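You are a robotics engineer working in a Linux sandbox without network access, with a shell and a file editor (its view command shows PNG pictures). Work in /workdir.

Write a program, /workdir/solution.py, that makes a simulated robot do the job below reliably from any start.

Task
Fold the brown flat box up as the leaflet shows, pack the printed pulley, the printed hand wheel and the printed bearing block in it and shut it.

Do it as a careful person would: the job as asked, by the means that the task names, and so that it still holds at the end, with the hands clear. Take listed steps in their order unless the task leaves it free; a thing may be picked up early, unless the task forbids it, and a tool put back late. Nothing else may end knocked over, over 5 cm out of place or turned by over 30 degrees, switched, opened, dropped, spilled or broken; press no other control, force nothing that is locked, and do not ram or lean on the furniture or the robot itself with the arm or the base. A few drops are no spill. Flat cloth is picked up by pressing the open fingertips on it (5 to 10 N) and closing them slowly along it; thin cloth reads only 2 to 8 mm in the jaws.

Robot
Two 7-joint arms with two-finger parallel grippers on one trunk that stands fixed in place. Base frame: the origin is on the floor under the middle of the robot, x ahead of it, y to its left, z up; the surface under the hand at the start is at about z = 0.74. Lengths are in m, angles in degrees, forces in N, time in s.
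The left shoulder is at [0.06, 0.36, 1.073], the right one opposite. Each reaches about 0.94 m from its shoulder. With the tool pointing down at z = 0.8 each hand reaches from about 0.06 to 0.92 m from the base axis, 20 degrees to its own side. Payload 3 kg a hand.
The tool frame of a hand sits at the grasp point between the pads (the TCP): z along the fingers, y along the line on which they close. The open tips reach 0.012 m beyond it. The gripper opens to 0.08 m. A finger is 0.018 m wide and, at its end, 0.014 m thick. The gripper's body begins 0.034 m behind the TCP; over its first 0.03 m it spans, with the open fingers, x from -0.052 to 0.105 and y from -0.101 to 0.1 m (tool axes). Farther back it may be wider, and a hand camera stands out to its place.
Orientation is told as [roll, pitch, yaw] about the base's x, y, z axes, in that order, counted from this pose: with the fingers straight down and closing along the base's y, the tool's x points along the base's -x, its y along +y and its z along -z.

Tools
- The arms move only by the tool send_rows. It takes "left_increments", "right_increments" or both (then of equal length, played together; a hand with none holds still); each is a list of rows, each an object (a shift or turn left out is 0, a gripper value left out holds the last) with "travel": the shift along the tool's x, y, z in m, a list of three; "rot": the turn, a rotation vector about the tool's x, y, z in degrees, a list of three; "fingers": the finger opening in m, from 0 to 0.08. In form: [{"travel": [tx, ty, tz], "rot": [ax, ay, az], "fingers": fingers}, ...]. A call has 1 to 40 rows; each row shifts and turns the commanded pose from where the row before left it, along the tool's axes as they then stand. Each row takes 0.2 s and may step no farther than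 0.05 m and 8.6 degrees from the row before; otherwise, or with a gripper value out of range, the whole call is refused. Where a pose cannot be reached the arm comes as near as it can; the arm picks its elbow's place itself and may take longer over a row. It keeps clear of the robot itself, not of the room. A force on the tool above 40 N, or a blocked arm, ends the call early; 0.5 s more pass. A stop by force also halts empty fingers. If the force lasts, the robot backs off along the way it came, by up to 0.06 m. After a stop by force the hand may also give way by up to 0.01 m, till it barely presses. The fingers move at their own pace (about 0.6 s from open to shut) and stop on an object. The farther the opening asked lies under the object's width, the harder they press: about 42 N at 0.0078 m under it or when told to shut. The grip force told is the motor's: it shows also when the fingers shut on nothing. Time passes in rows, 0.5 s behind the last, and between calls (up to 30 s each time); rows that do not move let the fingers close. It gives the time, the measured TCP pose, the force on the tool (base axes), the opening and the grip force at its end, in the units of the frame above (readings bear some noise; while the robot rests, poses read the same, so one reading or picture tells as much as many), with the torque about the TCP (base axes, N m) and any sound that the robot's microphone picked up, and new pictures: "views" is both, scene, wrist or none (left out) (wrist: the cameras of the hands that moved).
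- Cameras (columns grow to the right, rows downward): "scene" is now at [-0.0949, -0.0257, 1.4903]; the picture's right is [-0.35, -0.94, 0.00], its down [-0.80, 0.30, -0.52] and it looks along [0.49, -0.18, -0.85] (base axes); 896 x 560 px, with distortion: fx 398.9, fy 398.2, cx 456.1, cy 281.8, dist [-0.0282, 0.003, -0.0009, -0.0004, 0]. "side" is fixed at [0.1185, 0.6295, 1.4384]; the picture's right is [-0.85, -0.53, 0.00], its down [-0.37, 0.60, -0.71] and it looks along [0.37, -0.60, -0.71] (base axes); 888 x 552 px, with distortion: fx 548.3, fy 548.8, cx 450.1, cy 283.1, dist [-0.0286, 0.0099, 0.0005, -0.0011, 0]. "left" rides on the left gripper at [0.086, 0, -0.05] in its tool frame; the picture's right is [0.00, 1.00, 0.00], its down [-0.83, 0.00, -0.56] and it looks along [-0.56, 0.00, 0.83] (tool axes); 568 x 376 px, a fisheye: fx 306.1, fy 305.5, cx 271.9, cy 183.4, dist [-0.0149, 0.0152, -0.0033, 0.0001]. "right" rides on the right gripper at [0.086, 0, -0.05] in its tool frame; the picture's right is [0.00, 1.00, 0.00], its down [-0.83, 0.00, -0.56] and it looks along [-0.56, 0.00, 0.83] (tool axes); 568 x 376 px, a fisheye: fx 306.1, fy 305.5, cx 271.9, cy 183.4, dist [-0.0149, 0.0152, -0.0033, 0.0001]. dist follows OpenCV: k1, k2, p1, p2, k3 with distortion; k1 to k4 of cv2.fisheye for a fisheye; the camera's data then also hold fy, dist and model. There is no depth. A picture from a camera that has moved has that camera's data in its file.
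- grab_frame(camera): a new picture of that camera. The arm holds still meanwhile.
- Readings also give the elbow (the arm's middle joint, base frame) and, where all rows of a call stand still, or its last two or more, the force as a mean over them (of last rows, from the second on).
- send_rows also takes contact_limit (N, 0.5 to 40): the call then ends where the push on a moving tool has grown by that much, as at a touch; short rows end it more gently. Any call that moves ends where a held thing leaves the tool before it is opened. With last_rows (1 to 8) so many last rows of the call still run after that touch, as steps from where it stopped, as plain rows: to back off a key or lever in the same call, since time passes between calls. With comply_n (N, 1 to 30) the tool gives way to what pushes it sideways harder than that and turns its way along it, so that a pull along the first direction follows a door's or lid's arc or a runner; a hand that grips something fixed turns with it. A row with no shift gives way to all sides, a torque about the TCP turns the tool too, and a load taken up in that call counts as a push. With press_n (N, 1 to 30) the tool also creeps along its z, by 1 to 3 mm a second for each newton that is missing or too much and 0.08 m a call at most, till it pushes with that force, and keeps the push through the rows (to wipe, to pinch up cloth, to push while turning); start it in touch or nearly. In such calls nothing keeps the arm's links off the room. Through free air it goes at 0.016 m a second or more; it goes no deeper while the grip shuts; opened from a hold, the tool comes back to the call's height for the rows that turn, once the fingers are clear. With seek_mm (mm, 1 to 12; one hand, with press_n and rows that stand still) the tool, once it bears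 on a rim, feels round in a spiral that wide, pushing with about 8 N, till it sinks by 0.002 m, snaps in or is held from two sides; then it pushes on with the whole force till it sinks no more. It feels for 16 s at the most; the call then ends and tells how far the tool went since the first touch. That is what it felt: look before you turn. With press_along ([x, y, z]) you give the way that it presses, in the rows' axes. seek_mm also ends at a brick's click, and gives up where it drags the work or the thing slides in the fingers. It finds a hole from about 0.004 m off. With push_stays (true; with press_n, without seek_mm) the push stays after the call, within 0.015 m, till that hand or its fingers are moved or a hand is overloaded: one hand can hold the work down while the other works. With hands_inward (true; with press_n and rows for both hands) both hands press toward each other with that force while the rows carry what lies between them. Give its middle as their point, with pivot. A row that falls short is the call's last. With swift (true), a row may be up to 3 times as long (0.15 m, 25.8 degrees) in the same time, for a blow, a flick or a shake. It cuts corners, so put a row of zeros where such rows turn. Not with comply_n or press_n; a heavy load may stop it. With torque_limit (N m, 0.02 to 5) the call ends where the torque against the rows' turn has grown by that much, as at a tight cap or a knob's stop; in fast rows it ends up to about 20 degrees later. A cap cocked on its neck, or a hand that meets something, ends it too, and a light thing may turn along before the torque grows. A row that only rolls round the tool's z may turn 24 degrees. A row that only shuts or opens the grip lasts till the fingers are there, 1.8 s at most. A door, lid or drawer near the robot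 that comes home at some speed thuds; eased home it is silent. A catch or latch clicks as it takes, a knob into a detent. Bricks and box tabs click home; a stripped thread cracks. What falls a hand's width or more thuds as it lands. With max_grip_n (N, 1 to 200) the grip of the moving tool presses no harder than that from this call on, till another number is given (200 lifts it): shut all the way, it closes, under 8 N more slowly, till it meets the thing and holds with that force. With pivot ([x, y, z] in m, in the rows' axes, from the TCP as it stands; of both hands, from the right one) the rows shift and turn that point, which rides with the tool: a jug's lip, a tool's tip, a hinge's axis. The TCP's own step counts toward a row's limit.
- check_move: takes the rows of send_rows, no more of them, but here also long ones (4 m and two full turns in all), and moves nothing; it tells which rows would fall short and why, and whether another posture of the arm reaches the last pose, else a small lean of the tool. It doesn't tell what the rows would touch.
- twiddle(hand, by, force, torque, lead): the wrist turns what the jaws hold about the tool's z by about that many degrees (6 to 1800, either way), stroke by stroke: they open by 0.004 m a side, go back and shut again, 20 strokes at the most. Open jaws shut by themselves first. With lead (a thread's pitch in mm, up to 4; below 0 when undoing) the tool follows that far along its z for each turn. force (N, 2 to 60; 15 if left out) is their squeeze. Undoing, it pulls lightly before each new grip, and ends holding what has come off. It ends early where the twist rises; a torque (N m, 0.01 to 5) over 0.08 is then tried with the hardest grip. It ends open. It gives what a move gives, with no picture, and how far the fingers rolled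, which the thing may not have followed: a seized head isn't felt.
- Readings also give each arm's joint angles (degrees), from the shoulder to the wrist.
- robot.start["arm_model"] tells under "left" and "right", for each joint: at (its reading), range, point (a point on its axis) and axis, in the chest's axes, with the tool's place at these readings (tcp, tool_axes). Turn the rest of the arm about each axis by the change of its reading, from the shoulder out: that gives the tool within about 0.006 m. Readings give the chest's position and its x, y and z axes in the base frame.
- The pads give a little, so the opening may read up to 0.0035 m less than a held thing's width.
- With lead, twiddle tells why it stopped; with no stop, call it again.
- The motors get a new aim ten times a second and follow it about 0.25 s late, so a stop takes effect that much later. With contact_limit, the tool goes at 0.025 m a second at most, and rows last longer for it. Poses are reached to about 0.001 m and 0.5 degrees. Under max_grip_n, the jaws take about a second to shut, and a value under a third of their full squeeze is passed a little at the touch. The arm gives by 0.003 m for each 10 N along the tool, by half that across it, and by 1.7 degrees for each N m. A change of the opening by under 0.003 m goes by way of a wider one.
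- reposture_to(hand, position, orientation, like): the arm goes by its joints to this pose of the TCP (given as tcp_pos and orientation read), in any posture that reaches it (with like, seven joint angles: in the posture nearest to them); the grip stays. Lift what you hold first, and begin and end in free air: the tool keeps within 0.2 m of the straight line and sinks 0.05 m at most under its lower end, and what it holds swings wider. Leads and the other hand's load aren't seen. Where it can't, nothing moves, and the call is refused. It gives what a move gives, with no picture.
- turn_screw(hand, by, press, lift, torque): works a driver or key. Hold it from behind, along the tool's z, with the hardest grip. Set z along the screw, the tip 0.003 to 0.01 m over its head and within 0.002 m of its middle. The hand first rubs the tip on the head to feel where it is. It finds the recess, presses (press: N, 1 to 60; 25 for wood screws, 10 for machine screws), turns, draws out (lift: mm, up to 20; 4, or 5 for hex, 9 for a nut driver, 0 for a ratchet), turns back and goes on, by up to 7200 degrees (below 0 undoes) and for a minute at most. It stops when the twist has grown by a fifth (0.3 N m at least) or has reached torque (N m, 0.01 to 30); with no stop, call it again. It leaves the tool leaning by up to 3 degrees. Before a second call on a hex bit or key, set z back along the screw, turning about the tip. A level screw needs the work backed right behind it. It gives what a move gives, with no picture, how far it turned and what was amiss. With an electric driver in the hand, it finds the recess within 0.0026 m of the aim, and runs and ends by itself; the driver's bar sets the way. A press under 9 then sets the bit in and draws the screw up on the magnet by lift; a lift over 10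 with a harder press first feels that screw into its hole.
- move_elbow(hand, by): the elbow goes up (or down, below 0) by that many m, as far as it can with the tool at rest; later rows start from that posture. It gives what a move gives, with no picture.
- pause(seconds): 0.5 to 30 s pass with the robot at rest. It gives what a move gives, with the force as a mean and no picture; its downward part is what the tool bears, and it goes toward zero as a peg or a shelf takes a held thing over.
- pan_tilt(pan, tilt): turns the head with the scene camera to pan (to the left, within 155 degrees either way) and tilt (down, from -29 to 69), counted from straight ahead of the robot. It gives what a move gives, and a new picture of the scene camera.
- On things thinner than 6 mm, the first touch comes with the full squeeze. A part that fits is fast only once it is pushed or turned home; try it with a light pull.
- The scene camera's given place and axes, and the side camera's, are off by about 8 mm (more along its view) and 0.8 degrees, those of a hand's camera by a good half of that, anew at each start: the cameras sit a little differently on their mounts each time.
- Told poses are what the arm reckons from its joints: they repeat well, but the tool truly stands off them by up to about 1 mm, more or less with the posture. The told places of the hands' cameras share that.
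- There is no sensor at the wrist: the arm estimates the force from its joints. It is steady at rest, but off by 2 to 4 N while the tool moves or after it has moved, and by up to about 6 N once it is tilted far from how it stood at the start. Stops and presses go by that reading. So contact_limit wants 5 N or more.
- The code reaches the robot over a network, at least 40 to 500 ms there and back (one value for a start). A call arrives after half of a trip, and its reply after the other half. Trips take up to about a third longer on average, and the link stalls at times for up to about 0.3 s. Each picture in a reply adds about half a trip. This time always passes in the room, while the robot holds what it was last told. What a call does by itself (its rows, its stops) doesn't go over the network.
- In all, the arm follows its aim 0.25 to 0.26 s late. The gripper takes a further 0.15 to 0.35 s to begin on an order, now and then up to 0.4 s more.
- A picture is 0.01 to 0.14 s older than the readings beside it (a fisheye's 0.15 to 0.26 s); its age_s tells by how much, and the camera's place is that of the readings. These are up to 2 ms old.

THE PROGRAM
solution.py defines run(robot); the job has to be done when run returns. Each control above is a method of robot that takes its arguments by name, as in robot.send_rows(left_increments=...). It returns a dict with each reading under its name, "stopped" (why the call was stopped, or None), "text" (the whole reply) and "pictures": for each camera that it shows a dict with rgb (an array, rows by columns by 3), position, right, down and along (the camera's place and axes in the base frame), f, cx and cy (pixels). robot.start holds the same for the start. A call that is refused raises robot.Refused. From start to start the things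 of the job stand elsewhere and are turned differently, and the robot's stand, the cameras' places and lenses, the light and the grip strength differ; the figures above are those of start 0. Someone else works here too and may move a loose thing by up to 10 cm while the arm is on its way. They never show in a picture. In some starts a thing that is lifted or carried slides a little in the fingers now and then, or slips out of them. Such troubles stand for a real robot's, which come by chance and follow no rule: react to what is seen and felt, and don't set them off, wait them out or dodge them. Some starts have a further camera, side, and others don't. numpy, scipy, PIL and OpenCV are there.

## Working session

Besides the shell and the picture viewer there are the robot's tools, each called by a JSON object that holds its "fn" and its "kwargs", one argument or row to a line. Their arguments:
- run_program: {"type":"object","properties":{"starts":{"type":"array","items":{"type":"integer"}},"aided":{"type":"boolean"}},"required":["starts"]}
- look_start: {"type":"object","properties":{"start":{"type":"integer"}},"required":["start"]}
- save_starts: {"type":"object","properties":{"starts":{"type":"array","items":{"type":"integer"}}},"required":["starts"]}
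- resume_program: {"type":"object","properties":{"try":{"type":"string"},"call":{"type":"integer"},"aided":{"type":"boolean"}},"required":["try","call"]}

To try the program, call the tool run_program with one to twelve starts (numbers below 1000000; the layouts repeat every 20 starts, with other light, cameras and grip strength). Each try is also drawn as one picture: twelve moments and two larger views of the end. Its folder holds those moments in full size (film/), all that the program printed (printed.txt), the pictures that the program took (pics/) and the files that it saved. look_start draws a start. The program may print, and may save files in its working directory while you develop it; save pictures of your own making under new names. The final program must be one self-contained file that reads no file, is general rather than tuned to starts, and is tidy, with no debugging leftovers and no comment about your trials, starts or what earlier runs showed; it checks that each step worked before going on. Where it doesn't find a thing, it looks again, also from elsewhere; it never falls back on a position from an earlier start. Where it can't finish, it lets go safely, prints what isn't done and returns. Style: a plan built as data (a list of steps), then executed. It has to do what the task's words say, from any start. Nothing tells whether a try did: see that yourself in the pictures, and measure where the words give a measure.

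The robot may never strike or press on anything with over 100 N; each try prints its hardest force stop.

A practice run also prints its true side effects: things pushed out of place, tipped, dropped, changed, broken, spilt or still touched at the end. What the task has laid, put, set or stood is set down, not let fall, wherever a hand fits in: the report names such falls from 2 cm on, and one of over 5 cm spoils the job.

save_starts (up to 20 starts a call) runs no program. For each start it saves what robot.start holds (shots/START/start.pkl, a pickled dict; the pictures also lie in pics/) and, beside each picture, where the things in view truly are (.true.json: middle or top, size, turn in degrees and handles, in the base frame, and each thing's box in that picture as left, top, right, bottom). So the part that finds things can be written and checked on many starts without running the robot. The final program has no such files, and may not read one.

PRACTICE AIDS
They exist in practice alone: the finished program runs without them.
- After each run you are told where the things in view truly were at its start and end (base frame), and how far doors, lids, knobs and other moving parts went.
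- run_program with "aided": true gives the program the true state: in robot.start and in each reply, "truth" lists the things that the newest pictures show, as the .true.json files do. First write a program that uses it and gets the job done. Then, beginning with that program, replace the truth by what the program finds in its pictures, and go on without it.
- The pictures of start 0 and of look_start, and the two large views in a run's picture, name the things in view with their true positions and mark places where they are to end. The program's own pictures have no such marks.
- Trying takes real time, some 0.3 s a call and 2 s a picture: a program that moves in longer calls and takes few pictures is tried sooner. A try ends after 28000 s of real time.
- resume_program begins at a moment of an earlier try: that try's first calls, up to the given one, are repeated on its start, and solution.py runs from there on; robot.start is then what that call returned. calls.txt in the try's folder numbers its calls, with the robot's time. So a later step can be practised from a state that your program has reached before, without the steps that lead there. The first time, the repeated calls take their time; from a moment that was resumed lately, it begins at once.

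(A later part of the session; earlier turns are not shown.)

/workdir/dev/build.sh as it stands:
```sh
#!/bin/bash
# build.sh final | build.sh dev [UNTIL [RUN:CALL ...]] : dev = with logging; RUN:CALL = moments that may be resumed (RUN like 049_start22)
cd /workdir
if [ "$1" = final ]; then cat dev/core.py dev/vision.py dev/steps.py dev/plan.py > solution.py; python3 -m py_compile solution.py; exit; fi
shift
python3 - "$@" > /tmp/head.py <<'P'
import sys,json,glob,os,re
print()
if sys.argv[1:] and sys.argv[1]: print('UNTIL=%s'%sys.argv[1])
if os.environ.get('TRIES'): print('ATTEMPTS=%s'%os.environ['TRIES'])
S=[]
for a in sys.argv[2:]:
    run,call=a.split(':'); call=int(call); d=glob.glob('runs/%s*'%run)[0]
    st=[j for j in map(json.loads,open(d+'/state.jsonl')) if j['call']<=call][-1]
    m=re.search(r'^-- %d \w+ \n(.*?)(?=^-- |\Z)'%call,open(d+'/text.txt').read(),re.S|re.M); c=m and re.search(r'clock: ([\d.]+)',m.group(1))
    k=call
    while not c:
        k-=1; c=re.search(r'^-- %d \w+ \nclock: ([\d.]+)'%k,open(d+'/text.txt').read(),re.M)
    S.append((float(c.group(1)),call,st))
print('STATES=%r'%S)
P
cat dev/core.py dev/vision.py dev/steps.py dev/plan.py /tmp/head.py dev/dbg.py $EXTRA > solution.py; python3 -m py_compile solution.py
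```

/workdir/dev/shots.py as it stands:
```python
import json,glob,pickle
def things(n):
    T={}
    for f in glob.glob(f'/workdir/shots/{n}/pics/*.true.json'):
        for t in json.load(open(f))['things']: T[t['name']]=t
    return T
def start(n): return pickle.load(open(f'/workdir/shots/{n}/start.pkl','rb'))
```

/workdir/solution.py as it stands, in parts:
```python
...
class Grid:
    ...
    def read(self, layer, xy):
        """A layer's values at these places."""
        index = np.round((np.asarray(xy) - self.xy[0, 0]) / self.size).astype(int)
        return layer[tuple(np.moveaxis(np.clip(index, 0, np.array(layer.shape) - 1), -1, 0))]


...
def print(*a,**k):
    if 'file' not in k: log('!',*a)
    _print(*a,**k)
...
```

```bash
cd /workdir; cut -c1-220 runs/066_start132/log.txt
```

```text
resumed 374 669.3
>c375 t669 pack the bearing block J1 [-29 27]
  c376 t671 view R[36.2 -105.9 180.6] e[0.5 -0.3 0.6] F[-2 -1 -1] w79.4  | Lbe=88 Ls=89 Rbe=88 Rs=89 box=[1 -1 0] y-0 t0 bw=34 flap=-1 fw=89 in=90 lid=1 part=[3 -109 18] t90 top=90
  c379 t673 view R[30.9 -106.2 180.1] e[0.6 0.1 0.1] F[-1 -1 -2] w79.4  | 
  grip bearing block [3 -106] yaw 5 -> [4 -114 10] [95 -0 0] 0.064
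  c382 t679 carry R[3.5 -113.6 60.5] e[0.0 0.4 0.5] F[-1 -1 -1] w79.4  | 
  c383 t682 carry R[3.2 -113.8 10.3] e[-0.3 0.2 0.3] F[-2 -0 1] w79.4  | 
  c384 t683 carry R[3.3 -113.8 10.2] e[-0.2 0.2 0.2] F[-2 -0 1] w63.5/44  | part=[3 -108 18] t90
  c385 t685 carry R[3.4 -113.5 25.8] e[-0.1 0.5 0.8] F[-1 -1 -2] w63.5/44  | part=[3 -108 33] t90
  c386 t688 carry R[-2.1 -30.3 78.9] e[-0.1 -0.3 0.9] F[-1 -1 -2] w63.5/44  | part=[-2 -25 87] t90
  c387 t689 carry R[-2.2 -29.4 36.8] e[-0.2 0.6 0.8] F[-0 -1 0] w63.5/44  | part=[-2 -24 44] t90
  c388 t691 carry R[-2.2 -29.6 13.6] e[-0.2 0.4 1.1] F[-1 -0 -1] w63.5/44  | part=[-2 -24 22] t90
  c389 t692 carry R[-2.2 -29.7 13.7] e[-0.2 0.3 1.2] F[-1 -0 -1] w75.4  | part=[-2 -24 21] t90
  c390 t693 carry R[-1.7 -29.8 90.7] e[0.3 0.2 0.7] F[-1 -1 -2] w75.4  | 
  c391 t696 rest L[94.8 342.9 219.6] e[-0.1 0.5 -0.4] F[-1 -1 -2] R[96.2 -457.5 219.9] e[1.9 0.1 -0.1] F[-0 0 -1]  | 
  c394 t702 view R[6.8 -19.2 180.7] e[-0.1 0.3 0.7] F[-0 -0 -1] w80.0  | box=[1 -0 0] y0 t0 part=[-2 -23 21] t90
< ok pack the bearing block sh0.96 (0.455 0.157 -0) err[1 -0] 0.0  part [2 -23] true [-2 -23 21]
>c396 t703 shove J1 [-29 26]
  c397 t705 shove R[-0.2 3.5 71.3] e[-0.2 0.5 1.3] F[-1 -1 -1]  | 
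  c398 t710 shove R[-0.8 -47.5 11.1] e[-0.8 1.0 2.1] F[-1 2 2]  | box=[-0 -4 0] y0 t0
  c399 t712 shove R[-0.6 3.3 91.7] e[-0.6 0.3 1.7] F[-0 -0 -2]  | 
  c400 t714 shove R[-0.7 26.3 71.4] e[-0.7 0.3 1.4] F[-1 -1 -1]  | 
  c401 t718 shove R[-28.0 26.8 10.9] e[-1.0 0.8 1.9] F[-1 -1 -2]  | 
  c402 t720 shove R[-0.6 26.5 91.7] e[-0.6 0.5 1.7] F[-2 -0 -2]  | 
  c403 t721 shove R[-0.8 26.7 71.9] e[-0.8 0.7 1.9] F[1 -1 -0]  | 
  c404 t725 shove R[24.3 26.8 10.3] e[-0.7 0.8 1.3] F[-1 -2 -1]  | box=[1 -4 0] y0 t0
  c405 t727 shove R[0.0 27.0 92.0] e[0.0 1.0 2.0] F[-1 -1 -2]  | 
< ok shove sh0.96 (0.455 0.157 -0) err[1 -4] 0.0 
>c405 t727 redo J1 [-29 40]
  c406 t732 rest L[94.8 342.3 220.3] e[0.1 -0.2 0.3] F[1 -0 -1] R[96.9 -456.0 219.0] e[2.1 1.5 -1.0] F[-1 0 -1]  | 
  c409 t737 view R[8.1 -18.7 181.1] e[0.3 -0.2 1.1] F[-1 0 -1] w79.6  | box=[1 -0 0] y0 t0
  pack pulley
  c412 t740 view R[-45.4 15.7 181.3] e[0.3 -0.4 1.3] F[0 -0 -2] w79.6  | part=[-61 27 13] t0
  grip pulley [-60 28] yaw 90 -> [-60 28 13] [0 0 0] 0.048
  c415 t743 carry R[-59.5 27.9 61.5] e[0.0 -0.0 1.5] F[-1 -1 -0] w61.7  | Lfe=90
  c416 t746 carry R[-59.7 27.8 14.0] e[-0.2 -0.1 1.0] F[0 -1 -0] w61.7  | 
  c417 t748 carry R[-59.8 27.8 14.2] e[-0.3 -0.1 1.2] F[0 -1 -1] w46.5/44  | part=[-61 28 13] t1
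  c418 t749 carry R[-60.0 27.4 26.3] e[-0.5 -0.6 1.3] F[0 -1 -2] w46.5/44  | box=[-0 -0 0] y0 t0 part=[-61 27 25] t0
  c419 t752 carry R[-42.1 25.7 79.2] e[-0.1 -0.3 1.2] F[-2 -0 -2] w46.5/44  | part=[-43 26 78] t0
  c420 t753 carry R[-42.2 26.0 37.7] e[-0.2 0.0 1.7] F[-1 1 -1] w46.5/44  | part=[-43 26 37] t0
  c421 t755 carry R[-42.9 26.6 14.3] e[-0.9 0.6 1.8] F[-0 -0 -0] w46.5/44  | part=[-44 27 13] t0
  c422 t756 carry R[-43.0 26.5 14.2] e[-1.0 0.5 1.7] F[-0 -0 -0] w58.5  | part=[-44 26 13] t0
  c423 t757 carry R[-42.3 25.8 91.9] e[-0.3 -0.2 1.9] F[-1 -1 -3] w58.5  | 
  c424 t761 rest L[95.1 347.3 219.8] e[0.4 0.3 -0.2] F[-1 -0 0] R[95.7 -451.8 219.4] e[0.8 1.3 -0.6] F[-1 -0 -1]  | 
  c427 t767 view R[8.5 -17.4 180.6] e[0.7 1.1 0.6] F[-1 -1 -1] w80.0  | 
  pack hand wheel
  c430 t770 view R[47.7 -7.4 180.2] e[0.5 0.8 0.2] F[-1 -0 -2] w80.0  | part=[58 26 13] t0
  grip hand wheel [59 30] yaw 90 -> [59 30 13] [0 0 0] 0.05
  c433 t773 carry R[58.4 30.7 60.8] e[-0.5 1.2 0.8] F[-1 -1 -1] w64.0  | 
  c434 t776 carry R[58.1 30.3 14.0] e[-0.8 0.8 1.0] F[-2 0 0] w64.0  | Rbe=85
  c435 t777 carry R[58.3 30.3 14.2] e[-0.6 0.8 1.2] F[-2 -0 -0] w48.8/44  | part=[58 30 13] t0
  c436 t778 carry R[57.9 30.2 26.2] e[-1.0 0.7 1.2] F[-2 -0 -2] w48.8/44  | part=[58 30 25] t0
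  c437 t781 carry R[37.5 26.8 78.7] e[-0.5 0.8 0.7] F[0 1 -2] w48.8/44  | part=[37 27 78] t0
  c438 t783 carry R[37.7 27.1 37.0] e[-0.3 1.1 1.0] F[-2 0 -1] w48.8/44  | part=[37 27 36] t0
  c439 t784 carry R[37.5 27.2 14.1] e[-0.5 1.2 1.6] F[-1 0 0] w48.8/44  | part=[37 27 13] t0
  c440 t786 carry R[37.2 27.3 13.4] e[-0.8 1.3 0.9] F[-1 0 -1] w61.0  | 
  c441 t787 carry R[37.9 27.0 90.8] e[-0.1 1.0 0.8] F[-2 0 -1] w61.0  | 
  c442 t790 rest L[94.6 346.9 219.9] e[0.1 -0.1 -0.1] F[2 -0 -1] R[96.9 -453.3 219.3] e[1.7 -0.3 -0.7] F[-1 1 -1]  | 
  c445 t796 view R[7.6 -18.4 181.0] e[-0.2 0.2 1.0] F[-2 -1 -1] w80.0  | box=[-0 -0 0] y-0 t0
  pack bearing block
  c448 t798 view R[26.5 -79.0 180.3] e[0.4 -0.3 0.3] F[-1 -0 0] w80.0  | part=[-1 -73 21] t90
  grip bearing block [-0 -72] yaw -0 -> [-0 -72 13] [90 0 0] 0.064
  c451 t804 carry R[-0.8 -71.6 60.7] e[-0.8 0.4 0.7] F[-1 -0 1] w80.0  | 
  c452 t806 carry R[-1.1 -71.5 13.8] e[-1.1 0.5 0.8] F[-1 -0 -1] w80.0  | 
  c453 t808 carry R[-1.1 -71.5 13.8] e[-1.1 0.5 0.8] F[-2 -0 -1] w63.5/44  | 
  c454 t809 carry R[-0.8 -71.3 25.9] e[-0.8 0.7 0.9] F[-2 -0 -2] w63.5/44  | part=[-0 -73 33] t90
  c455 t812 carry R[-2.4 -29.3 79.0] e[-0.4 0.7 1.0] F[-1 -2 -2] w63.5/44  | part=[-2 -31 86] t90
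  c456 t813 carry R[-2.8 -29.4 36.5] e[-0.8 0.6 0.5] F[-1 -1 -1] w63.5/44  | part=[-2 -31 44] t90
  c457 t815 carry R[-2.5 -29.2 13.6] e[-0.5 0.8 1.1] F[-1 -0 1] w63.5/44  | part=[-2 -31 21] t90
  c458 t816 carry R[-2.5 -29.3 13.6] e[-0.5 0.7 1.1] F[-1 -0 -0] w75.4  | 
  c459 t818 carry R[-2.8 -29.5 91.0] e[-0.8 0.5 1.0] F[-1 1 -2] w75.4  | 
  c460 t822 rest L[94.7 346.8 220.0] e[-0.1 0.0 0.0] F[0 0 -1] R[97.1 -452.3 219.6] e[2.3 1.0 -0.4] F[-2 -1 -1]  | 
  c463 t827 view R[8.6 -18.5 181.3] e[0.8 0.0 1.3] F[-2 -1 -2] w80.0  | box=[-0 -0 0] y0 t0
  c466 t832 rest R[97.5 -452.2 219.4] e[2.5 0.9 -0.6] F[-0 -2 -0]  | 
  c467 t833 rest L[95.3 346.8 220.0] e[0.6 -0.1 0.0] F[-0 -1 -2]  | 
  c470 t839 view R[8.7 -18.7 181.7] e[0.9 -0.2 1.7] F[-1 -0 -1] w80.0  | 
< ok redo sh0.97 (0.455 0.153 -0) err[-0 -0] 0.0 
! The box is folded, packed and shut.
```

```bash
cd /workdir; for f in core vision steps plan; do cp dev/$f.py dev/${f}_B2.py; done; dev/build.sh final; python3 - <<'P'
import ast,re,collections
s=open('/workdir/solution.py').read(); t=ast.parse(s)
words=collections.Counter(re.findall(r'[A-Za-z_]\w*',s))
for n in ast.walk(t):
    if isinstance(n,(ast.FunctionDef,ast.ClassDef)) and words[n.name]<2: print('unused',n.name)
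    if isinstance(n,ast.Name) and isinstance(n.ctx,ast.Store) and words[n.id]<2: print('unused',n.id)
    if isinstance(n,ast.FunctionDef):
        used={m.id for m in ast.walk(n) if isinstance(m,ast.Name) and isinstance(m.ctx,ast.Load)}
        for m in ast.walk(n):
            if isinstance(m,ast.Name) and isinstance(m.ctx,ast.Store) and m.id not in used and m.id!='_': print('local',n.name,m.id)
        for a in n.args.args:
            if a.arg not in used and a.arg!='self': print('arg',n.name,a.arg)
print(len(s.split('\n')),max(map(len,s.split('\n'))))
P
grep -n -i 'truth\|open(\|debug\|start[0-9 ]' solution.py; OMP_NUM_THREADS=1 python3 dev/t_all.py "[0,1,3,4,5,6]"; cp solution.py dev/solution_067.py
```

```text
1440 153
701:        shift = self.feel_rim(hand, panel, floor) - L * cosd(start) if start < 20 else 0
708:                if start >= 20:
957:        start = max(0, self.angles.get(f'{where} {end} ear', 0))
1058:        hold, start = pose(0, -0.087, 0.08, 90, (0, -20)), self.angles.get('back', 0) + 0.8 * self.angles.get('lid', 0) - 1
1254:        start = (lifted if flat else pushed).finger(FLAP_L + 0.008, 0.06)
0 [0.39 0.13] [0.46 0.12] [ 0.42 -0.06] [ 0.46 -0.07] nwing: f13 | shut: f18
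1 [0.46 0.12] [0.45 0.12] [ 0.47 -0.07] [ 0.47 -0.07] nwing: f14 | shut: f18
3 [0.41 0.2 ] [0.45 0.14] [ 0.42 -0.06] [ 0.44 -0.  ] near: f17 | hand wheel: j2 | nwing: f13 | flap: f10 | shut: f18
4 [0.46 0.12] [0.45 0.12] [ 0.47 -0.07] [ 0.47 -0.07] near: f17 | nwing: f14 | shut: f18
5 [0.5  0.13] [0.49 0.13] [ 0.47 -0.07] [ 0.47 -0.07] near: f20 | nwing: f14 | shut: f18
6 [0.4  0.15] [0.46 0.18] [ 0.42 -0.07] [ 0.47 -0.07] nwing: f14 | shut: f18
```

{"fn": "run_program", "kwargs": {
  "starts": [241,243,245,246,247,250,252,253,255,257,259,260]
}}

```text
start 241: the program ran to its end; ended at 1149 s after 597 calls; force stops 0; side effects: none; picture: runs/067_start241/film.png
truly, at the start (base frame, m): brown flat box middle [0.525, 0.082, 0.741], turned 32.0 degrees; printed pulley middle [0.72, -0.213, 0.75], turned 57.0 degrees; brown flat box inside top [0.524, 0.083, 0.743], turned 32.0 degrees; printed hand wheel middle [0.568, -0.245, 0.75], turned -73.0 degrees; printed bearing block middle [0.542, -0.161, 0.75], turned 73.0 degrees; brown flat box left side middle [0.43, 0.022, 0.741], turned to 0.0 degrees (shut 90.0, open 0.0); brown flat box back wall middle [0.462, 0.181, 0.741], turned to -0.0 degrees (shut 90.0, open 0.0); brown flat box left back ear middle [0.367, 0.12, 0.741], turned to 0.0 degrees (shut 90.0, open 0.0); brown flat box front wall middle [0.588, -0.017, 0.741], turned to -0.0 degrees (shut 90.0, open 0.0); brown flat box left front ear middle [0.493, -0.077, 0.741], turned to -0.0 degrees (shut 90.0, open 0.0); brown flat box right side middle [0.619, 0.142, 0.741], turned to -0.0 degrees (shut 90.0, open 0.0); brown flat box wall top middle [0.603, -0.041, 0.741], turned to -0.0 degrees (shut 90.0, open 0.0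); brown flat box right back ear middle [0.556, 0.24, 0.741], turned to 0.0 degrees (shut 90.0, open 0.0); brown flat box inner wall middle [0.618, -0.065, 0.741], turned to -0.0 degrees (shut 90.0, open 0.0); brown flat box right front ear middle [0.682, 0.043, 0.741], turned to -0.0 degrees (shut 90.0, open 0.0); brown flat box lid middle [0.402, 0.275, 0.741], turned to -0.0 degrees (shut 90.0, open 0.0)
truly, at the end (base frame, m): brown flat box middle [0.471, -0.071, 0.741], turned 0.0 degrees; printed pulley middle [0.429, -0.044, 0.753], turned 40.0 degrees; brown flat box inside top [0.471, -0.07, 0.743], turned 0.0 degrees; printed hand wheel middle [0.508, -0.045, 0.753], turned -64.0 degrees; printed bearing block middle [0.47, -0.102, 0.753], turned -1.0 degrees; brown flat box wall top middle [0.47, -0.16, 0.793], turned to 88.1 degrees (shut 90.0, open 0.0); brown flat box right front ear middle [0.528, -0.16, 0.767], turned to 89.6 degrees (shut 90.0, open 0.0); brown flat box front wall middle [0.47, -0.163, 0.767], turned to 89.4 degrees (shut 90.0, open 0.0); brown flat box inner wall middle [0.47, -0.156, 0.768], turned to 91.1 degrees (shut 90.0, open 0.0); brown flat box lid flap middle [0.47, -0.152, 0.765], turned to 85.7 degrees (shut 90.0, open 0.0); brown flat box left front ear middle [0.413, -0.16, 0.767], turned to 89.6 degrees (shut 90.0, open 0.0); cloth tray middle [0.65, -0.46, 0.76], turned -90.0 degrees; brown flat box right side middle [0.557, -0.072, 0.767], turned to 89.6 degrees (shut 90.0, open 0.0); brown flat box lid middle [0.471, -0.065, 0.789], turned to 94.1 degrees (shut 90.0, open 0.0); brown flat box right lid wing middle [0.552, -0.068, 0.769], turned to 92.6 degrees (shut 90.0, open 0.0); brown flat box left lid wing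 middle [0.389, -0.067, 0.769], turned to 91.6 degrees (shut 90.0, open 0.0)
truly, parts that move: brown flat box left side turns from 90 (shut) to 0 (open) degrees: 0 at the start, 0 to 138.3 on the way, 89.1 at the end; brown flat box back wall turns from 90 (shut) to 0 (open) degrees: -0 at the start, -1.6 to 90.5 on the way, 88.1 at the end; brown flat box left back ear turns from 90 (shut) to 0 (open) degrees: 0 at the start, -7.7 to 150.9 on the way, 90.1 at the end; brown flat box front wall turns from 90 (shut) to 0 (open) degrees: -0 at the start, -0.9 to 91.5 on the way, 89.4 at the end; brown flat box left front ear turns from 90 (shut) to 0 (open) degrees: -0 at the start, -7.8 to 151.3 on the way, 89.6 at the end; brown flat box right side turns from 90 (shut) to 0 (open) degrees: -0 at the start, -0 to 138.7 on the way, 89.6 at the end; brown flat box wall top turns from 90 (shut) to 0 (open) degrees: -0 at the start, -0.6 to 98 on the way, 88.1 at the end; brown flat box right back ear turns from 90 (shut) to 0 (open) degrees: 0 at the start, -8.5 to 151.3 on the way, 90.1 at the end
pack the bearing block: the bearing block is not in the jaws
The box is folded, packed and shut.

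start 243: the program ran to its end; ended at 1321 s after 575 calls; force stops 2, the hardest at 40 N; side effects: none; picture: runs/067_start243/film.png
truly, at the start (base frame, m): brown flat box middle [0.401, 0.124, 0.741], turned 6.0 degrees; printed pulley middle [0.312, -0.058, 0.75], turned 125.0 degrees; brown flat box inside top [0.401, 0.126, 0.743], turned 6.0 degrees; printed hand wheel middle [0.354, -0.169, 0.75], turned -12.0 degrees; printed bearing block middle [0.579, -0.105, 0.75], turned -42.0 degrees; box leaflet middle [0.757, 0.165, 0.873], turned -93.0 degrees; cloth tray middle [0.55, -0.36, 0.76], turned -90.0 degrees; brown flat box right side middle [0.513, 0.135, 0.741], turned to 0.0 degrees (shut 90.0, open 0.0); brown flat box right back ear middle [0.501, 0.251, 0.741], turned to 0.0 degrees (shut 90.0, open 0.0); brown flat box inner wall middle [0.418, -0.05, 0.741], turned to -0.0 degrees (shut 90.0, open 0.0); brown flat box right front ear middle [0.524, 0.018, 0.741], turned to -0.0 degrees (shut 90.0, open 0.0); brown flat box wall top middle [0.416, -0.022, 0.741], turned to -0.0 degrees (shut 90.0, open 0.0); brown flat box right lid wing middle [0.48, 0.365, 0.741], turned to 0.0 degrees (shut 90.0, open 0.0); brown flat box front wall middle [0.413, 0.007, 0.741], turned to -0.0 degrees (shut 90.0, open 0.0); brown flat box back wall middle [0.39, 0.241, 0.741], turned to -0.0 degrees (shut 90.0, open 0.0); brown flat box lid middle [0.379, 0.352, 0.741], turned to 0.0 degrees (shut 90.0, open 0.0)
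truly, at the end (base frame, m): brown flat box middle [0.468, -0.013, 0.741], turned -1.0 degrees; printed pulley middle [0.427, 0.014, 0.753], turned 123.0 degrees; brown flat box inside top [0.468, -0.011, 0.743], turned -1.0 degrees; printed hand wheel middle [0.511, 0.015, 0.753], turned 31.0 degrees; printed bearing block middle [0.467, -0.042, 0.753], turned -1.0 degrees; cloth tray middle [0.55, -0.36, 0.76], turned -90.0 degrees; brown flat box wall top middle [0.467, -0.101, 0.793], turned to 89.1 degrees (shut 90.0, open 0.0); brown flat box right front ear middle [0.524, -0.102, 0.767], turned to 89.6 degrees (shut 90.0, open 0.0); brown flat box front wall middle [0.467, -0.105, 0.767], turned to 89.4 degrees (shut 90.0, open 0.0); brown flat box inner wall middle [0.467, -0.098, 0.767], turned to 90.1 degrees (shut 90.0, open 0.0); brown flat box lid flap middle [0.467, -0.093, 0.765], turned to 86.0 degrees (shut 90.0, open 0.0); brown flat box left front ear middle [0.409, -0.101, 0.767], turned to 89.6 degrees (shut 90.0, open 0.0); brown flat box right side middle [0.554, -0.014, 0.767], turned to 89.6 degrees (shut 90.0, open 0.0); brown flat box right lid wing middle [0.549, -0.01, 0.769], turned to 93.3 degrees (shut 90.0, open 0.0); brown flat box lid middle [0.468, -0.006, 0.789], turned to 93.9 degrees (shut 90.0, open 0.0); tray panel middle [0.705, -0.59, 0.765], turned -90.0 degrees
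truly, parts that move: brown flat box right side turns from 90 (shut) to 0 (open) degrees: 0 at the start, 0 to 142.2 on the way, 89.6 at the end; brown flat box right back ear turns from 90 (shut) to 0 (open) degrees: 0 at the start, -16.8 to 151.8 on the way, 90.3 at the end; brown flat box inner wall turns from 90 (shut) to 0 (open) degrees: -0 at the start, -0.8 to 109.7 on the way, 90.1 at the end; brown flat box right front ear turns from 90 (shut) to 0 (open) degrees: -0 at the start, -16.8 to 149.4 on the way, 89.6 at the end; brown flat box wall top turns from 90 (shut) to 0 (open) degrees: -0 at the start, -1.1 to 97.6 on the way, 89.1 at the end; brown flat box right lid wing turns from 90 (shut) to 0 (open) degrees: 0 at the start, 0 to 157.5 on the way, 93.3 at the end; brown flat box front wall turns from 90 (shut) to 0 (open) degrees: -0 at the start, -2.5 to 90.8 on the way, 89.4 at the end; brown flat box back wall turns from 90 (shut) to 0 (open) degrees: -0 at the start, -0.7 to 90.5 on the way, 88.3 at the end
The box is folded, packed and shut.

start 245: the program ran to its end; ended at 1113 s after 564 calls; force stops 0; side effects: none; picture: runs/067_start245/film.png
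truly, at the start (base frame, m): brown flat box middle [0.555, 0.124, 0.741], turned 6.0 degrees; printed pulley middle [0.663, -0.203, 0.75], turned -30.0 degrees; brown flat box inside top [0.555, 0.126, 0.743], turned 6.0 degrees; printed hand wheel middle [0.558, -0.196, 0.75], turned 151.0 degrees; printed bearing block middle [0.431, -0.112, 0.75], turned -19.0 degrees; brown flat box right back ear middle [0.655, 0.251, 0.741], turned to 0.0 degrees (shut 90.0, open 0.0); brown flat box back wall middle [0.544, 0.241, 0.741], turned to -0.0 degrees (shut 90.0, open 0.0); brown flat box right lid wing middle [0.634, 0.366, 0.741], turned to 0.0 degrees (shut 90.0, open 0.0); brown flat box lid middle [0.533, 0.352, 0.741], turned to 0.0 degrees (shut 90.0, open 0.0); brown flat box right side middle [0.667, 0.135, 0.741], turned to 0.0 degrees (shut 90.0, open 0.0); brown flat box inner wall middle [0.572, -0.05, 0.741], turned to 0.0 degrees (shut 90.0, open 0.0); brown flat box left back ear middle [0.432, 0.229, 0.741], turned to 0.0 degrees (shut 90.0, open 0.0); box leaflet middle [0.883, 0.145, 0.873], turned -80.0 degrees; brown flat box left lid wing middle [0.431, 0.346, 0.741], turned to 0.0 degrees (shut 90.0, open 0.0); cloth tray middle [0.65, -0.46, 0.76], turned -90.0 degrees; brown flat box wall top middle [0.569, -0.021, 0.741], turned to -0.0 degrees (shut 90.0, open 0.0)
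truly, at the end (base frame, m): brown flat box middle [0.47, -0.07, 0.741], turned 0.0 degrees; printed pulley middle [0.43, -0.044, 0.753], turned -36.0 degrees; brown flat box inside top [0.47, -0.069, 0.743], turned 0.0 degrees; printed hand wheel middle [0.507, -0.045, 0.753], turned 145.0 degrees; printed bearing block middle [0.466, -0.102, 0.753], turned 0.0 degrees; brown flat box wall top middle [0.47, -0.159, 0.793], turned to 88.0 degrees (shut 90.0, open 0.0); brown flat box right front ear middle [0.527, -0.159, 0.767], turned to 89.6 degrees (shut 90.0, open 0.0); brown flat box front wall middle [0.47, -0.162, 0.767], turned to 89.4 degrees (shut 90.0, open 0.0); brown flat box inner wall middle [0.47, -0.155, 0.768], turned to 91.2 degrees (shut 90.0, open 0.0); brown flat box lid flap middle [0.47, -0.151, 0.766], turned to 86.1 degrees (shut 90.0, open 0.0); brown flat box left front ear middle [0.412, -0.159, 0.767], turned to 89.6 degrees (shut 90.0, open 0.0); cloth tray middle [0.65, -0.46, 0.76], turned -90.0 degrees; brown flat box right side middle [0.556, -0.07, 0.767], turned to 89.6 degrees (shut 90.0, open 0.0); brown flat box lid middle [0.47, -0.064, 0.79], turned to 93.7 degrees (shut 90.0, open 0.0); brown flat box right lid wing middle [0.551, -0.067, 0.77], turned to 92.9 degrees (shut 90.0, open 0.0); brown flat box left lid wing middle [0.389, -0.066, 0.77], turned to 93.1 degrees (shut 90.0, open 0.0)
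truly, parts that move: brown flat box right back ear turns from 90 (shut) to 0 (open) degrees: 0 at the start, -8.7 to 150.7 on the way, 89.5 at the end; brown flat box back wall turns from 90 (shut) to 0 (open) degrees: -0 at the start, -1.8 to 90.5 on the way, 88.2 at the end; brown flat box right lid wing turns from 90 (shut) to 0 (open) degrees: 0 at the start, 0 to 157.4 on the way, 92.9 at the end; brown flat box lid turns from 90 (shut) to 0 (open) degrees: 0 at the start, -2.5 to 93.7 on the way, 93.7 at the end; brown flat box right side turns from 90 (shut) to 0 (open) degrees: 0 at the start, 0 to 138.8 on the way, 89.6 at the end; brown flat box inner wall turns from 90 (shut) to 0 (open) degrees: 0 at the start, -0.5 to 109.5 on the way, 91.2 at the end; brown flat box left back ear turns from 90 (shut) to 0 (open) degrees: 0 at the start, -14.5 to 150.2 on the way, 89.5 at the end; brown flat box left lid wing turns from 90 (shut) to 0 (open) degrees: 0 at the start, -0.4 to 157.7 on the way, 93.1 at the end
The box is folded, packed and shut.

start 246: the program ran to its end; ended at 1098 s after 586 calls; force stops 0; side effects: none; picture: runs/067_start246/film.png
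truly, at the start (base frame, m): brown flat box middle [0.473, 0.158, 0.741], turned 23.0 degrees; printed pulley middle [0.465, -0.104, 0.75], turned -101.0 degrees; brown flat box inside top [0.472, 0.16, 0.743], turned 23.0 degrees; printed hand wheel middle [0.62, -0.118, 0.75], turned -46.0 degrees; printed bearing block middle [0.377, -0.167, 0.75], turned -99.0 degrees; brown flat box inner wall middle [0.541, -0.003, 0.741], turned to 0.0 degrees (shut 90.0, open 0.0); box leaflet middle [0.747, 0.258, 0.873], turned -84.0 degrees; brown flat box right back ear middle [0.531, 0.309, 0.741], turned to 0.0 degrees (shut 90.0, open 0.0); brown flat box left front ear middle [0.415, 0.007, 0.741], turned to -0.0 degrees (shut 90.0, open 0.0); brown flat box wall top middle [0.53, 0.024, 0.741], turned to -0.0 degrees (shut 90.0, open 0.0); brown flat box right side middle [0.576, 0.202, 0.741], turned to 0.0 degrees (shut 90.0, open 0.0); brown flat box back wall middle [0.428, 0.266, 0.741], turned to -0.0 degrees (shut 90.0, open 0.0); brown flat box front wall middle [0.518, 0.05, 0.741], turned to -0.0 degrees (shut 90.0, open 0.0); brown flat box right lid wing middle [0.477, 0.412, 0.741], turned to 0.0 degrees (shut 90.0, open 0.0); cloth tray middle [0.55, -0.41, 0.76], turned -90.0 degrees; brown flat box lid middle [0.384, 0.37, 0.741], turned to 0.0 degrees (shut 90.0, open 0.0)
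truly, at the end (base frame, m): brown flat box middle [0.471, -0.073, 0.741], turned 0.0 degrees; printed pulley middle [0.431, -0.046, 0.753], turned -104.0 degrees; brown flat box inside top [0.471, -0.071, 0.743], turned 0.0 degrees; printed hand wheel middle [0.509, -0.047, 0.753], turned -47.0 degrees; printed bearing block middle [0.468, -0.102, 0.753], turned -180.0 degrees; brown flat box wall top middle [0.471, -0.161, 0.793], turned to 88.3 degrees (shut 90.0, open 0.0); brown flat box right front ear middle [0.528, -0.161, 0.767], turned to 89.6 degrees (shut 90.0, open 0.0); cloth tray middle [0.55, -0.41, 0.76], turned -90.0 degrees; brown flat box front wall middle [0.471, -0.165, 0.767], turned to 89.4 degrees (shut 90.0, open 0.0); brown flat box inner wall middle [0.471, -0.157, 0.768], turned to 90.8 degrees (shut 90.0, open 0.0); brown flat box lid flap middle [0.471, -0.153, 0.765], turned to 85.7 degrees (shut 90.0, open 0.0); brown flat box left front ear middle [0.413, -0.161, 0.767], turned to 89.6 degrees (shut 90.0, open 0.0); brown flat box right side middle [0.558, -0.073, 0.767], turned to 89.6 degrees (shut 90.0, open 0.0); brown flat box lid middle [0.471, -0.066, 0.789], turned to 94.1 degrees (shut 90.0, open 0.0); brown flat box right lid wing middle [0.552, -0.069, 0.769], turned to 92.3 degrees (shut 90.0, open 0.0); box leaflet middle [0.747, 0.258, 0.873], turned -84.0 degrees
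truly, parts that move: brown flat box inner wall turns from 90 (shut) to 0 (open) degrees: 0 at the start, -0.6 to 108.5 on the way, 90.8 at the end; brown flat box right back ear turns from 90 (shut) to 0 (open) degrees: 0 at the start, -18.9 to 151.3 on the way, 90.1 at the end; brown flat box left front ear turns from 90 (shut) to 0 (open) degrees: -0 at the start, -7.4 to 151.4 on the way, 89.6 at the end; brown flat box wall top turns from 90 (shut) to 0 (open) degrees: -0 at the start, -0.9 to 98.3 on the way, 88.3 at the end; brown flat box right side turns from 90 (shut) to 0 (open) degrees: 0 at the start, 0 to 143 on the way, 89.6 at the end; brown flat box back wall turns from 90 (shut) to 0 (open) degrees: -0 at the start, -1.7 to 90.5 on the way, 88 at the end; brown flat box front wall turns from 90 (shut) to 0 (open) degrees: -0 at the start, -1.3 to 90.8 on the way, 89.4 at the end; brown flat box right lid wing turns from 90 (shut) to 0 (open) degrees: 0 at the start, 0 to 156.5 on the way, 92.3 at the end
pack the bearing block: the bearing block is not in the jaws
The box is folded, packed and shut.

start 247: the program ran to its end; ended at 1152 s after 576 calls; force stops 0; side effects: none; picture: runs/067_start247/film.png
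truly, at the start (base frame, m): brown flat box middle [0.398, 0.258, 0.741], turned 2.0 degrees; printed pulley middle [0.32, -0.148, 0.75], turned 18.0 degrees; brown flat box inside top [0.398, 0.26, 0.743], turned 2.0 degrees; printed hand wheel middle [0.402, -0.069, 0.75], turned 58.0 degrees; printed bearing block middle [0.503, -0.024, 0.75], turned -43.0 degrees; box leaflet middle [0.705, 0.276, 0.873], turned -88.0 degrees; brown flat box right side middle [0.51, 0.261, 0.741], turned to 0.0 degrees (shut 90.0, open 0.0); brown flat box right back ear middle [0.506, 0.378, 0.741], turned to 0.0 degrees (shut 90.0, open 0.0); cloth tray middle [0.5, -0.36, 0.76], turned -90.0 degrees; brown flat box back wall middle [0.394, 0.375, 0.741], turned to -0.0 degrees (shut 90.0, open 0.0); brown flat box right front ear middle [0.513, 0.144, 0.741], turned to -0.0 degrees (shut 90.0, open 0.0); brown flat box right lid wing middle [0.493, 0.493, 0.741], turned to 0.0 degrees (shut 90.0, open 0.0); brown flat box front wall middle [0.401, 0.141, 0.741], turned to -0.0 degrees (shut 90.0, open 0.0); brown flat box lid middle [0.391, 0.487, 0.741], turned to 0.0 degrees (shut 90.0, open 0.0); brown flat box left side middle [0.286, 0.255, 0.741], turned to 0.0 degrees (shut 90.0, open 0.0); brown flat box wall top middle [0.402, 0.112, 0.741], turned to -0.0 degrees (shut 90.0, open 0.0)
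truly, at the end (base frame, m): brown flat box middle [0.462, -0.016, 0.741], turned -1.0 degrees; printed pulley middle [0.421, 0.012, 0.753], turned 15.0 degrees; brown flat box inside top [0.462, -0.015, 0.743], turned -1.0 degrees; printed hand wheel middle [0.499, 0.009, 0.753], turned 55.0 degrees; printed bearing block middle [0.46, -0.047, 0.753], turned -1.0 degrees; cloth tray middle [0.5, -0.36, 0.76], turned -90.0 degrees; brown flat box wall top middle [0.461, -0.105, 0.793], turned to 89.2 degrees (shut 90.0, open 0.0); brown flat box right front ear middle [0.519, -0.105, 0.767], turned to 89.6 degrees (shut 90.0, open 0.0); brown flat box front wall middle [0.461, -0.108, 0.767], turned to 89.4 degrees (shut 90.0, open 0.0); brown flat box inner wall middle [0.462, -0.101, 0.767], turned to 90.0 degrees (shut 90.0, open 0.0); brown flat box lid flap middle [0.462, -0.097, 0.765], turned to 86.1 degrees (shut 90.0, open 0.0); box leaflet middle [0.705, 0.276, 0.873], turned -88.0 degrees; brown flat box left front ear middle [0.404, -0.104, 0.767], turned to 89.6 degrees (shut 90.0, open 0.0); brown flat box right side middle [0.549, -0.017, 0.767], turned to 89.6 degrees (shut 90.0, open 0.0); brown flat box right lid wing middle [0.543, -0.013, 0.769], turned to 93.7 degrees (shut 90.0, open 0.0); brown flat box lid middle [0.462, -0.01, 0.789], turned to 93.8 degrees (shut 90.0, open 0.0)
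truly, parts that move: brown flat box right side turns from 90 (shut) to 0 (open) degrees: 0 at the start, 0 to 143.1 on the way, 89.6 at the end; brown flat box right back ear turns from 90 (shut) to 0 (open) degrees: 0 at the start, -19.3 to 151.2 on the way, 89.5 at the end; brown flat box back wall turns from 90 (shut) to 0 (open) degrees: -0 at the start, -0.7 to 90.5 on the way, 88.2 at the end; brown flat box right front ear turns from 90 (shut) to 0 (open) degrees: -0 at the start, -19.3 to 151.6 on the way, 89.6 at the end; brown flat box right lid wing turns from 90 (shut) to 0 (open) degrees: 0 at the start, 0 to 158.8 on the way, 93.7 at the end; brown flat box front wall turns from 90 (shut) to 0 (open) degrees: -0 at the start, -1.3 to 90.6 on the way, 89.4 at the end; brown flat box lid turns from 90 (shut) to 0 (open) degrees: 0 at the start, -2.4 to 93.8 on the way, 93.8 at the end; brown flat box left side turns from 90 (shut) to 0 (open) degrees: 0 at the start, 0 to 141.8 on the way, 89.3 at the end
The box is folded, packed and shut.

start 250: the program ran to its end; ended at 1060 s after 555 calls; force stops 0; side effects: none; picture: runs/067_start250/film.png
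truly, at the start (base frame, m): brown flat box middle [0.457, 0.218, 0.741], turned -20.0 degrees; printed pulley middle [0.368, -0.083, 0.75], turned 8.0 degrees; brown flat box inside top [0.457, 0.219, 0.743], turned -20.0 degrees; printed hand wheel middle [0.642, -0.065, 0.75], turned 177.0 degrees; printed bearing block middle [0.507, -0.045, 0.75], turned -58.0 degrees; brown flat box right back ear middle [0.602, 0.288, 0.741], turned to 0.0 degrees (shut 90.0, open 0.0); cloth tray middle [0.55, -0.36, 0.76], turned -90.0 degrees; box leaflet middle [0.845, 0.228, 0.873], turned -85.0 degrees; brown flat box right lid wing middle [0.633, 0.4, 0.741], turned to 0.0 degrees (shut 90.0, open 0.0); brown flat box back wall middle [0.497, 0.328, 0.741], turned to -0.0 degrees (shut 90.0, open 0.0); brown flat box right side middle [0.562, 0.179, 0.741], turned to 0.0 degrees (shut 90.0, open 0.0); brown flat box lid middle [0.536, 0.433, 0.741], turned to 0.0 degrees (shut 90.0, open 0.0); brown flat box right front ear middle [0.521, 0.068, 0.741], turned to -0.0 degrees (shut 90.0, open 0.0); brown flat box lid flap middle [0.574, 0.533, 0.741], turned to 0.0 degrees (shut 90.0, open 0.0); brown flat box left back ear middle [0.392, 0.366, 0.741], turned to 0.0 degrees (shut 90.0, open 0.0); brown flat box inner wall middle [0.396, 0.054, 0.741], turned to 0.0 degrees (shut 90.0, open 0.0)
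truly, at the end (base frame, m): brown flat box middle [0.471, -0.011, 0.741], turned 0.0 degrees; printed pulley middle [0.429, 0.015, 0.753], turned 3.0 degrees; brown flat box inside top [0.471, -0.01, 0.743], turned 0.0 degrees; printed hand wheel middle [0.508, 0.015, 0.753], turned 172.0 degrees; printed bearing block middle [0.465, -0.042, 0.753], turned -179.0 degrees; cloth tray middle [0.55, -0.36, 0.76], turned -90.0 degrees; brown flat box wall top middle [0.471, -0.1, 0.793], turned to 89.7 degrees (shut 90.0, open 0.0); brown flat box right front ear middle [0.528, -0.1, 0.767], turned to 89.6 degrees (shut 90.0, open 0.0); brown flat box front wall middle [0.471, -0.103, 0.767], turned to 89.4 degrees (shut 90.0, open 0.0); brown flat box inner wall middle [0.471, -0.096, 0.767], turned to 89.5 degrees (shut 90.0, open 0.0); brown flat box lid flap middle [0.471, -0.091, 0.765], turned to 85.6 degrees (shut 90.0, open 0.0); brown flat box left front ear middle [0.414, -0.1, 0.767], turned to 89.6 degrees (shut 90.0, open 0.0); brown flat box right side middle [0.558, -0.011, 0.767], turned to 89.6 degrees (shut 90.0, open 0.0); brown flat box lid middle [0.471, -0.004, 0.789], turned to 94.2 degrees (shut 90.0, open 0.0); brown flat box right lid wing middle [0.552, -0.007, 0.769], turned to 92.1 degrees (shut 90.0, open 0.0); tray panel middle [0.705, -0.59, 0.765], turned -90.0 degrees
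truly, parts that move: brown flat box right back ear turns from 90 (shut) to 0 (open) degrees: 0 at the start, -13.3 to 151.6 on the way, 89.5 at the end; brown flat box right lid wing turns from 90 (shut) to 0 (open) degrees: 0 at the start, 0 to 156.6 on the way, 92.1 at the end; brown flat box back wall turns from 90 (shut) to 0 (open) degrees: -0 at the start, -0.8 to 90.5 on the way, 87.9 at the end; brown flat box right side turns from 90 (shut) to 0 (open) degrees: 0 at the start, 0 to 141 on the way, 89.6 at the end; brown flat box lid turns from 90 (shut) to 0 (open) degrees: 0 at the start, -2.6 to 94.2 on the way, 94.2 at the end; brown flat box right front ear turns from 90 (shut) to 0 (open) degrees: -0 at the start, -13.4 to 150.2 on the way, 89.6 at the end; brown flat box lid flap turns from 90 (shut) to 0 (open) degrees: 0 at the start, -11.6 to 111.6 on the way, 85.6 at the end; brown flat box left back ear turns from 90 (shut) to 0 (open) degrees: 0 at the start, -12.7 to 151.1 on the way, 89.5 at the end
The box is folded, packed and shut.

start 252: the program ran to its end; ended at 1225 s after 573 calls; force stops 0; side effects: none; picture: runs/067_start252/film.png
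truly, at the start (base frame, m): brown flat box middle [0.413, 0.177, 0.741], turned 12.0 degrees; printed pulley middle [0.363, -0.192, 0.75], turned -153.0 degrees; brown flat box inside top [0.413, 0.178, 0.743], turned 12.0 degrees; printed hand wheel middle [0.459, -0.192, 0.75], turned -171.0 degrees; printed bearing block middle [0.547, -0.089, 0.75], turned -57.0 degrees; brown flat box right side middle [0.523, 0.199, 0.741], turned to 0.0 degrees (shut 90.0, open 0.0); brown flat box right back ear middle [0.499, 0.314, 0.741], turned to 0.0 degrees (shut 90.0, open 0.0); brown flat box right front ear middle [0.547, 0.084, 0.741], turned to -0.0 degrees (shut 90.0, open 0.0); cloth tray middle [0.55, -0.41, 0.76], turned -90.0 degrees; box leaflet middle [0.805, 0.195, 0.873], turned -82.0 degrees; brown flat box back wall middle [0.389, 0.291, 0.741], turned to -0.0 degrees (shut 90.0, open 0.0); brown flat box front wall middle [0.437, 0.062, 0.741], turned to -0.0 degrees (shut 90.0, open 0.0); brown flat box wall top middle [0.443, 0.033, 0.741], turned to -0.0 degrees (shut 90.0, open 0.0); brown flat box inner wall middle [0.448, 0.006, 0.741], turned to 0.0 degrees (shut 90.0, open 0.0); brown flat box right lid wing middle [0.466, 0.425, 0.741], turned to 0.0 degrees (shut 90.0, open 0.0); brown flat box left side middle [0.303, 0.154, 0.741], turned to -0.0 degrees (shut 90.0, open 0.0)
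truly, at the end (base frame, m): brown flat box middle [0.47, -0.071, 0.741], turned 0.0 degrees; printed pulley middle [0.428, -0.045, 0.753], turned -159.0 degrees; brown flat box inside top [0.47, -0.069, 0.743], turned 0.0 degrees; printed hand wheel middle [0.511, -0.045, 0.753], turned -177.0 degrees; printed bearing block middle [0.473, -0.103, 0.753], turned 179.0 degrees; brown flat box wall top middle [0.47, -0.159, 0.793], turned to 88.3 degrees (shut 90.0, open 0.0); brown flat box right front ear middle [0.528, -0.159, 0.767], turned to 89.6 degrees (shut 90.0, open 0.0); cloth tray middle [0.55, -0.41, 0.76], turned -90.0 degrees; brown flat box front wall middle [0.47, -0.163, 0.767], turned to 89.4 degrees (shut 90.0, open 0.0); brown flat box inner wall middle [0.47, -0.156, 0.768], turned to 90.9 degrees (shut 90.0, open 0.0); brown flat box lid flap middle [0.47, -0.151, 0.766], turned to 85.5 degrees (shut 90.0, open 0.0); brown flat box left front ear middle [0.413, -0.159, 0.767], turned to 89.6 degrees (shut 90.0, open 0.0); brown flat box right side middle [0.557, -0.071, 0.767], turned to 89.6 degrees (shut 90.0, open 0.0); brown flat box lid middle [0.47, -0.064, 0.79], turned to 94.3 degrees (shut 90.0, open 0.0); brown flat box right lid wing middle [0.552, -0.067, 0.77], turned to 92.7 degrees (shut 90.0, open 0.0); brown flat box left lid wing middle [0.389, -0.066, 0.769], turned to 91.9 degrees (shut 90.0, open 0.0)
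truly, parts that move: brown flat box right side turns from 90 (shut) to 0 (open) degrees: 0 at the start, 0 to 139.2 on the way, 89.6 at the end; brown flat box right back ear turns from 90 (shut) to 0 (open) degrees: 0 at the start, -9.5 to 151.3 on the way, 89.6 at the end; brown flat box right front ear turns from 90 (shut) to 0 (open) degrees: -0 at the start, -9.5 to 151 on the way, 89.6 at the end; brown flat box back wall turns from 90 (shut) to 0 (open) degrees: -0 at the start, -1.2 to 90.5 on the way, 87.7 at the end; brown flat box front wall turns from 90 (shut) to 0 (open) degrees: -0 at the start, -0.1 to 90.9 on the way, 89.4 at the end; brown flat box wall top turns from 90 (shut) to 0 (open) degrees: -0 at the start, -0.9 to 98.4 on the way, 88.3 at the end; brown flat box inner wall turns from 90 (shut) to 0 (open) degrees: 0 at the start, -0.5 to 107.3 on the way, 90.9 at the end; brown flat box right lid wing turns from 90 (shut) to 0 (open) degrees: 0 at the start, 0 to 157.1 on the way, 92.7 at the end
The box is folded, packed and shut.

start 253: the program ran to its end; ended at 1061 s after 575 calls; force stops 0; side effects: none; picture: runs/067_start253/film.png
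truly, at the start (base frame, m): brown flat box middle [0.581, 0.018, 0.741], turned -14.0 degrees; printed pulley middle [0.429, -0.225, 0.75], turned -163.0 degrees; brown flat box inside top [0.581, 0.02, 0.743], turned -14.0 degrees; printed hand wheel middle [0.535, -0.248, 0.75], turned 37.0 degrees; printed bearing block middle [0.728, -0.228, 0.75], turned 48.0 degrees; brown flat box back wall middle [0.609, 0.132, 0.741], turned to -0.0 degrees (shut 90.0, open 0.0); brown flat box lid middle [0.636, 0.241, 0.741], turned to 0.0 degrees (shut 90.0, open 0.0); brown flat box inner wall middle [0.539, -0.151, 0.741], turned to 0.0 degrees (shut 90.0, open 0.0); brown flat box left back ear middle [0.5, 0.158, 0.741], turned to 0.0 degrees (shut 90.0, open 0.0); brown flat box left lid wing middle [0.538, 0.269, 0.741], turned to 0.0 degrees (shut 90.0, open 0.0); cloth tray middle [0.65, -0.46, 0.76], turned -90.0 degrees; brown flat box wall top middle [0.545, -0.124, 0.741], turned to -0.0 degrees (shut 90.0, open 0.0); brown flat box right back ear middle [0.718, 0.104, 0.741], turned to 0.0 degrees (shut 90.0, open 0.0); brown flat box right lid wing middle [0.736, 0.219, 0.741], turned to 0.0 degrees (shut 90.0, open 0.0); brown flat box front wall middle [0.552, -0.096, 0.741], turned to -0.0 degrees (shut 90.0, open 0.0); brown flat box right front ear middle [0.661, -0.123, 0.741], turned to -0.0 degrees (shut 90.0, open 0.0)
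truly, at the end (base frame, m): brown flat box middle [0.472, -0.073, 0.741], turned 0.0 degrees; printed pulley middle [0.43, -0.048, 0.753], turned -169.0 degrees; brown flat box inside top [0.472, -0.072, 0.743], turned 0.0 degrees; printed hand wheel middle [0.509, -0.047, 0.753], turned 31.0 degrees; printed bearing block middle [0.469, -0.103, 0.753], turned 0.0 degrees; brown flat box wall top middle [0.472, -0.162, 0.793], turned to 88.0 degrees (shut 90.0, open 0.0); brown flat box right front ear middle [0.529, -0.162, 0.767], turned to 89.6 degrees (shut 90.0, open 0.0); brown flat box front wall middle [0.472, -0.165, 0.767], turned to 89.4 degrees (shut 90.0, open 0.0); brown flat box inner wall middle [0.472, -0.158, 0.768], turned to 91.2 degrees (shut 90.0, open 0.0); brown flat box lid flap middle [0.472, -0.154, 0.765], turned to 85.7 degrees (shut 90.0, open 0.0); brown flat box left front ear middle [0.415, -0.162, 0.767], turned to 89.6 degrees (shut 90.0, open 0.0); cloth tray middle [0.65, -0.46, 0.76], turned -90.0 degrees; brown flat box right side middle [0.559, -0.073, 0.767], turned to 89.6 degrees (shut 90.0, open 0.0); brown flat box lid middle [0.472, -0.067, 0.789], turned to 94.1 degrees (shut 90.0, open 0.0); brown flat box right lid wing middle [0.553, -0.069, 0.769], turned to 93.0 degrees (shut 90.0, open 0.0); brown flat box left lid wing middle [0.391, -0.069, 0.769], turned to 92.6 degrees (shut 90.0, open 0.0)
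truly, parts that move: brown flat box back wall turns from 90 (shut) to 0 (open) degrees: -0 at the start, -2.1 to 90.5 on the way, 88 at the end; brown flat box lid turns from 90 (shut) to 0 (open) degrees: 0 at the start, -1 to 94.1 on the way, 94.1 at the end; brown flat box inner wall turns from 90 (shut) to 0 (open) degrees: 0 at the start, -0.6 to 108.7 on the way, 91.2 at the end; brown flat box left back ear turns from 90 (shut) to 0 (open) degrees: 0 at the start, -16.9 to 149.9 on the way, 89.5 at the end; brown flat box left lid wing turns from 90 (shut) to 0 (open) degrees: 0 at the start, -0.5 to 157 on the way, 92.6 at the end; brown flat box wall top turns from 90 (shut) to 0 (open) degrees: -0 at the start, -1 to 98.3 on the way, 88 at the end; brown flat box right back ear turns from 90 (shut) to 0 (open) degrees: 0 at the start, -5.7 to 149.6 on the way, 89.5 at the end; brown flat box right lid wing turns from 90 (shut) to 0 (open) degrees: 0 at the start, 0 to 157.7 on the way, 93 at the end
The box is folded, packed and shut.

start 255: the program ran to its end; ended at 1176 s after 611 calls; force stops 0; side effects: none; picture: runs/067_start255/film.png
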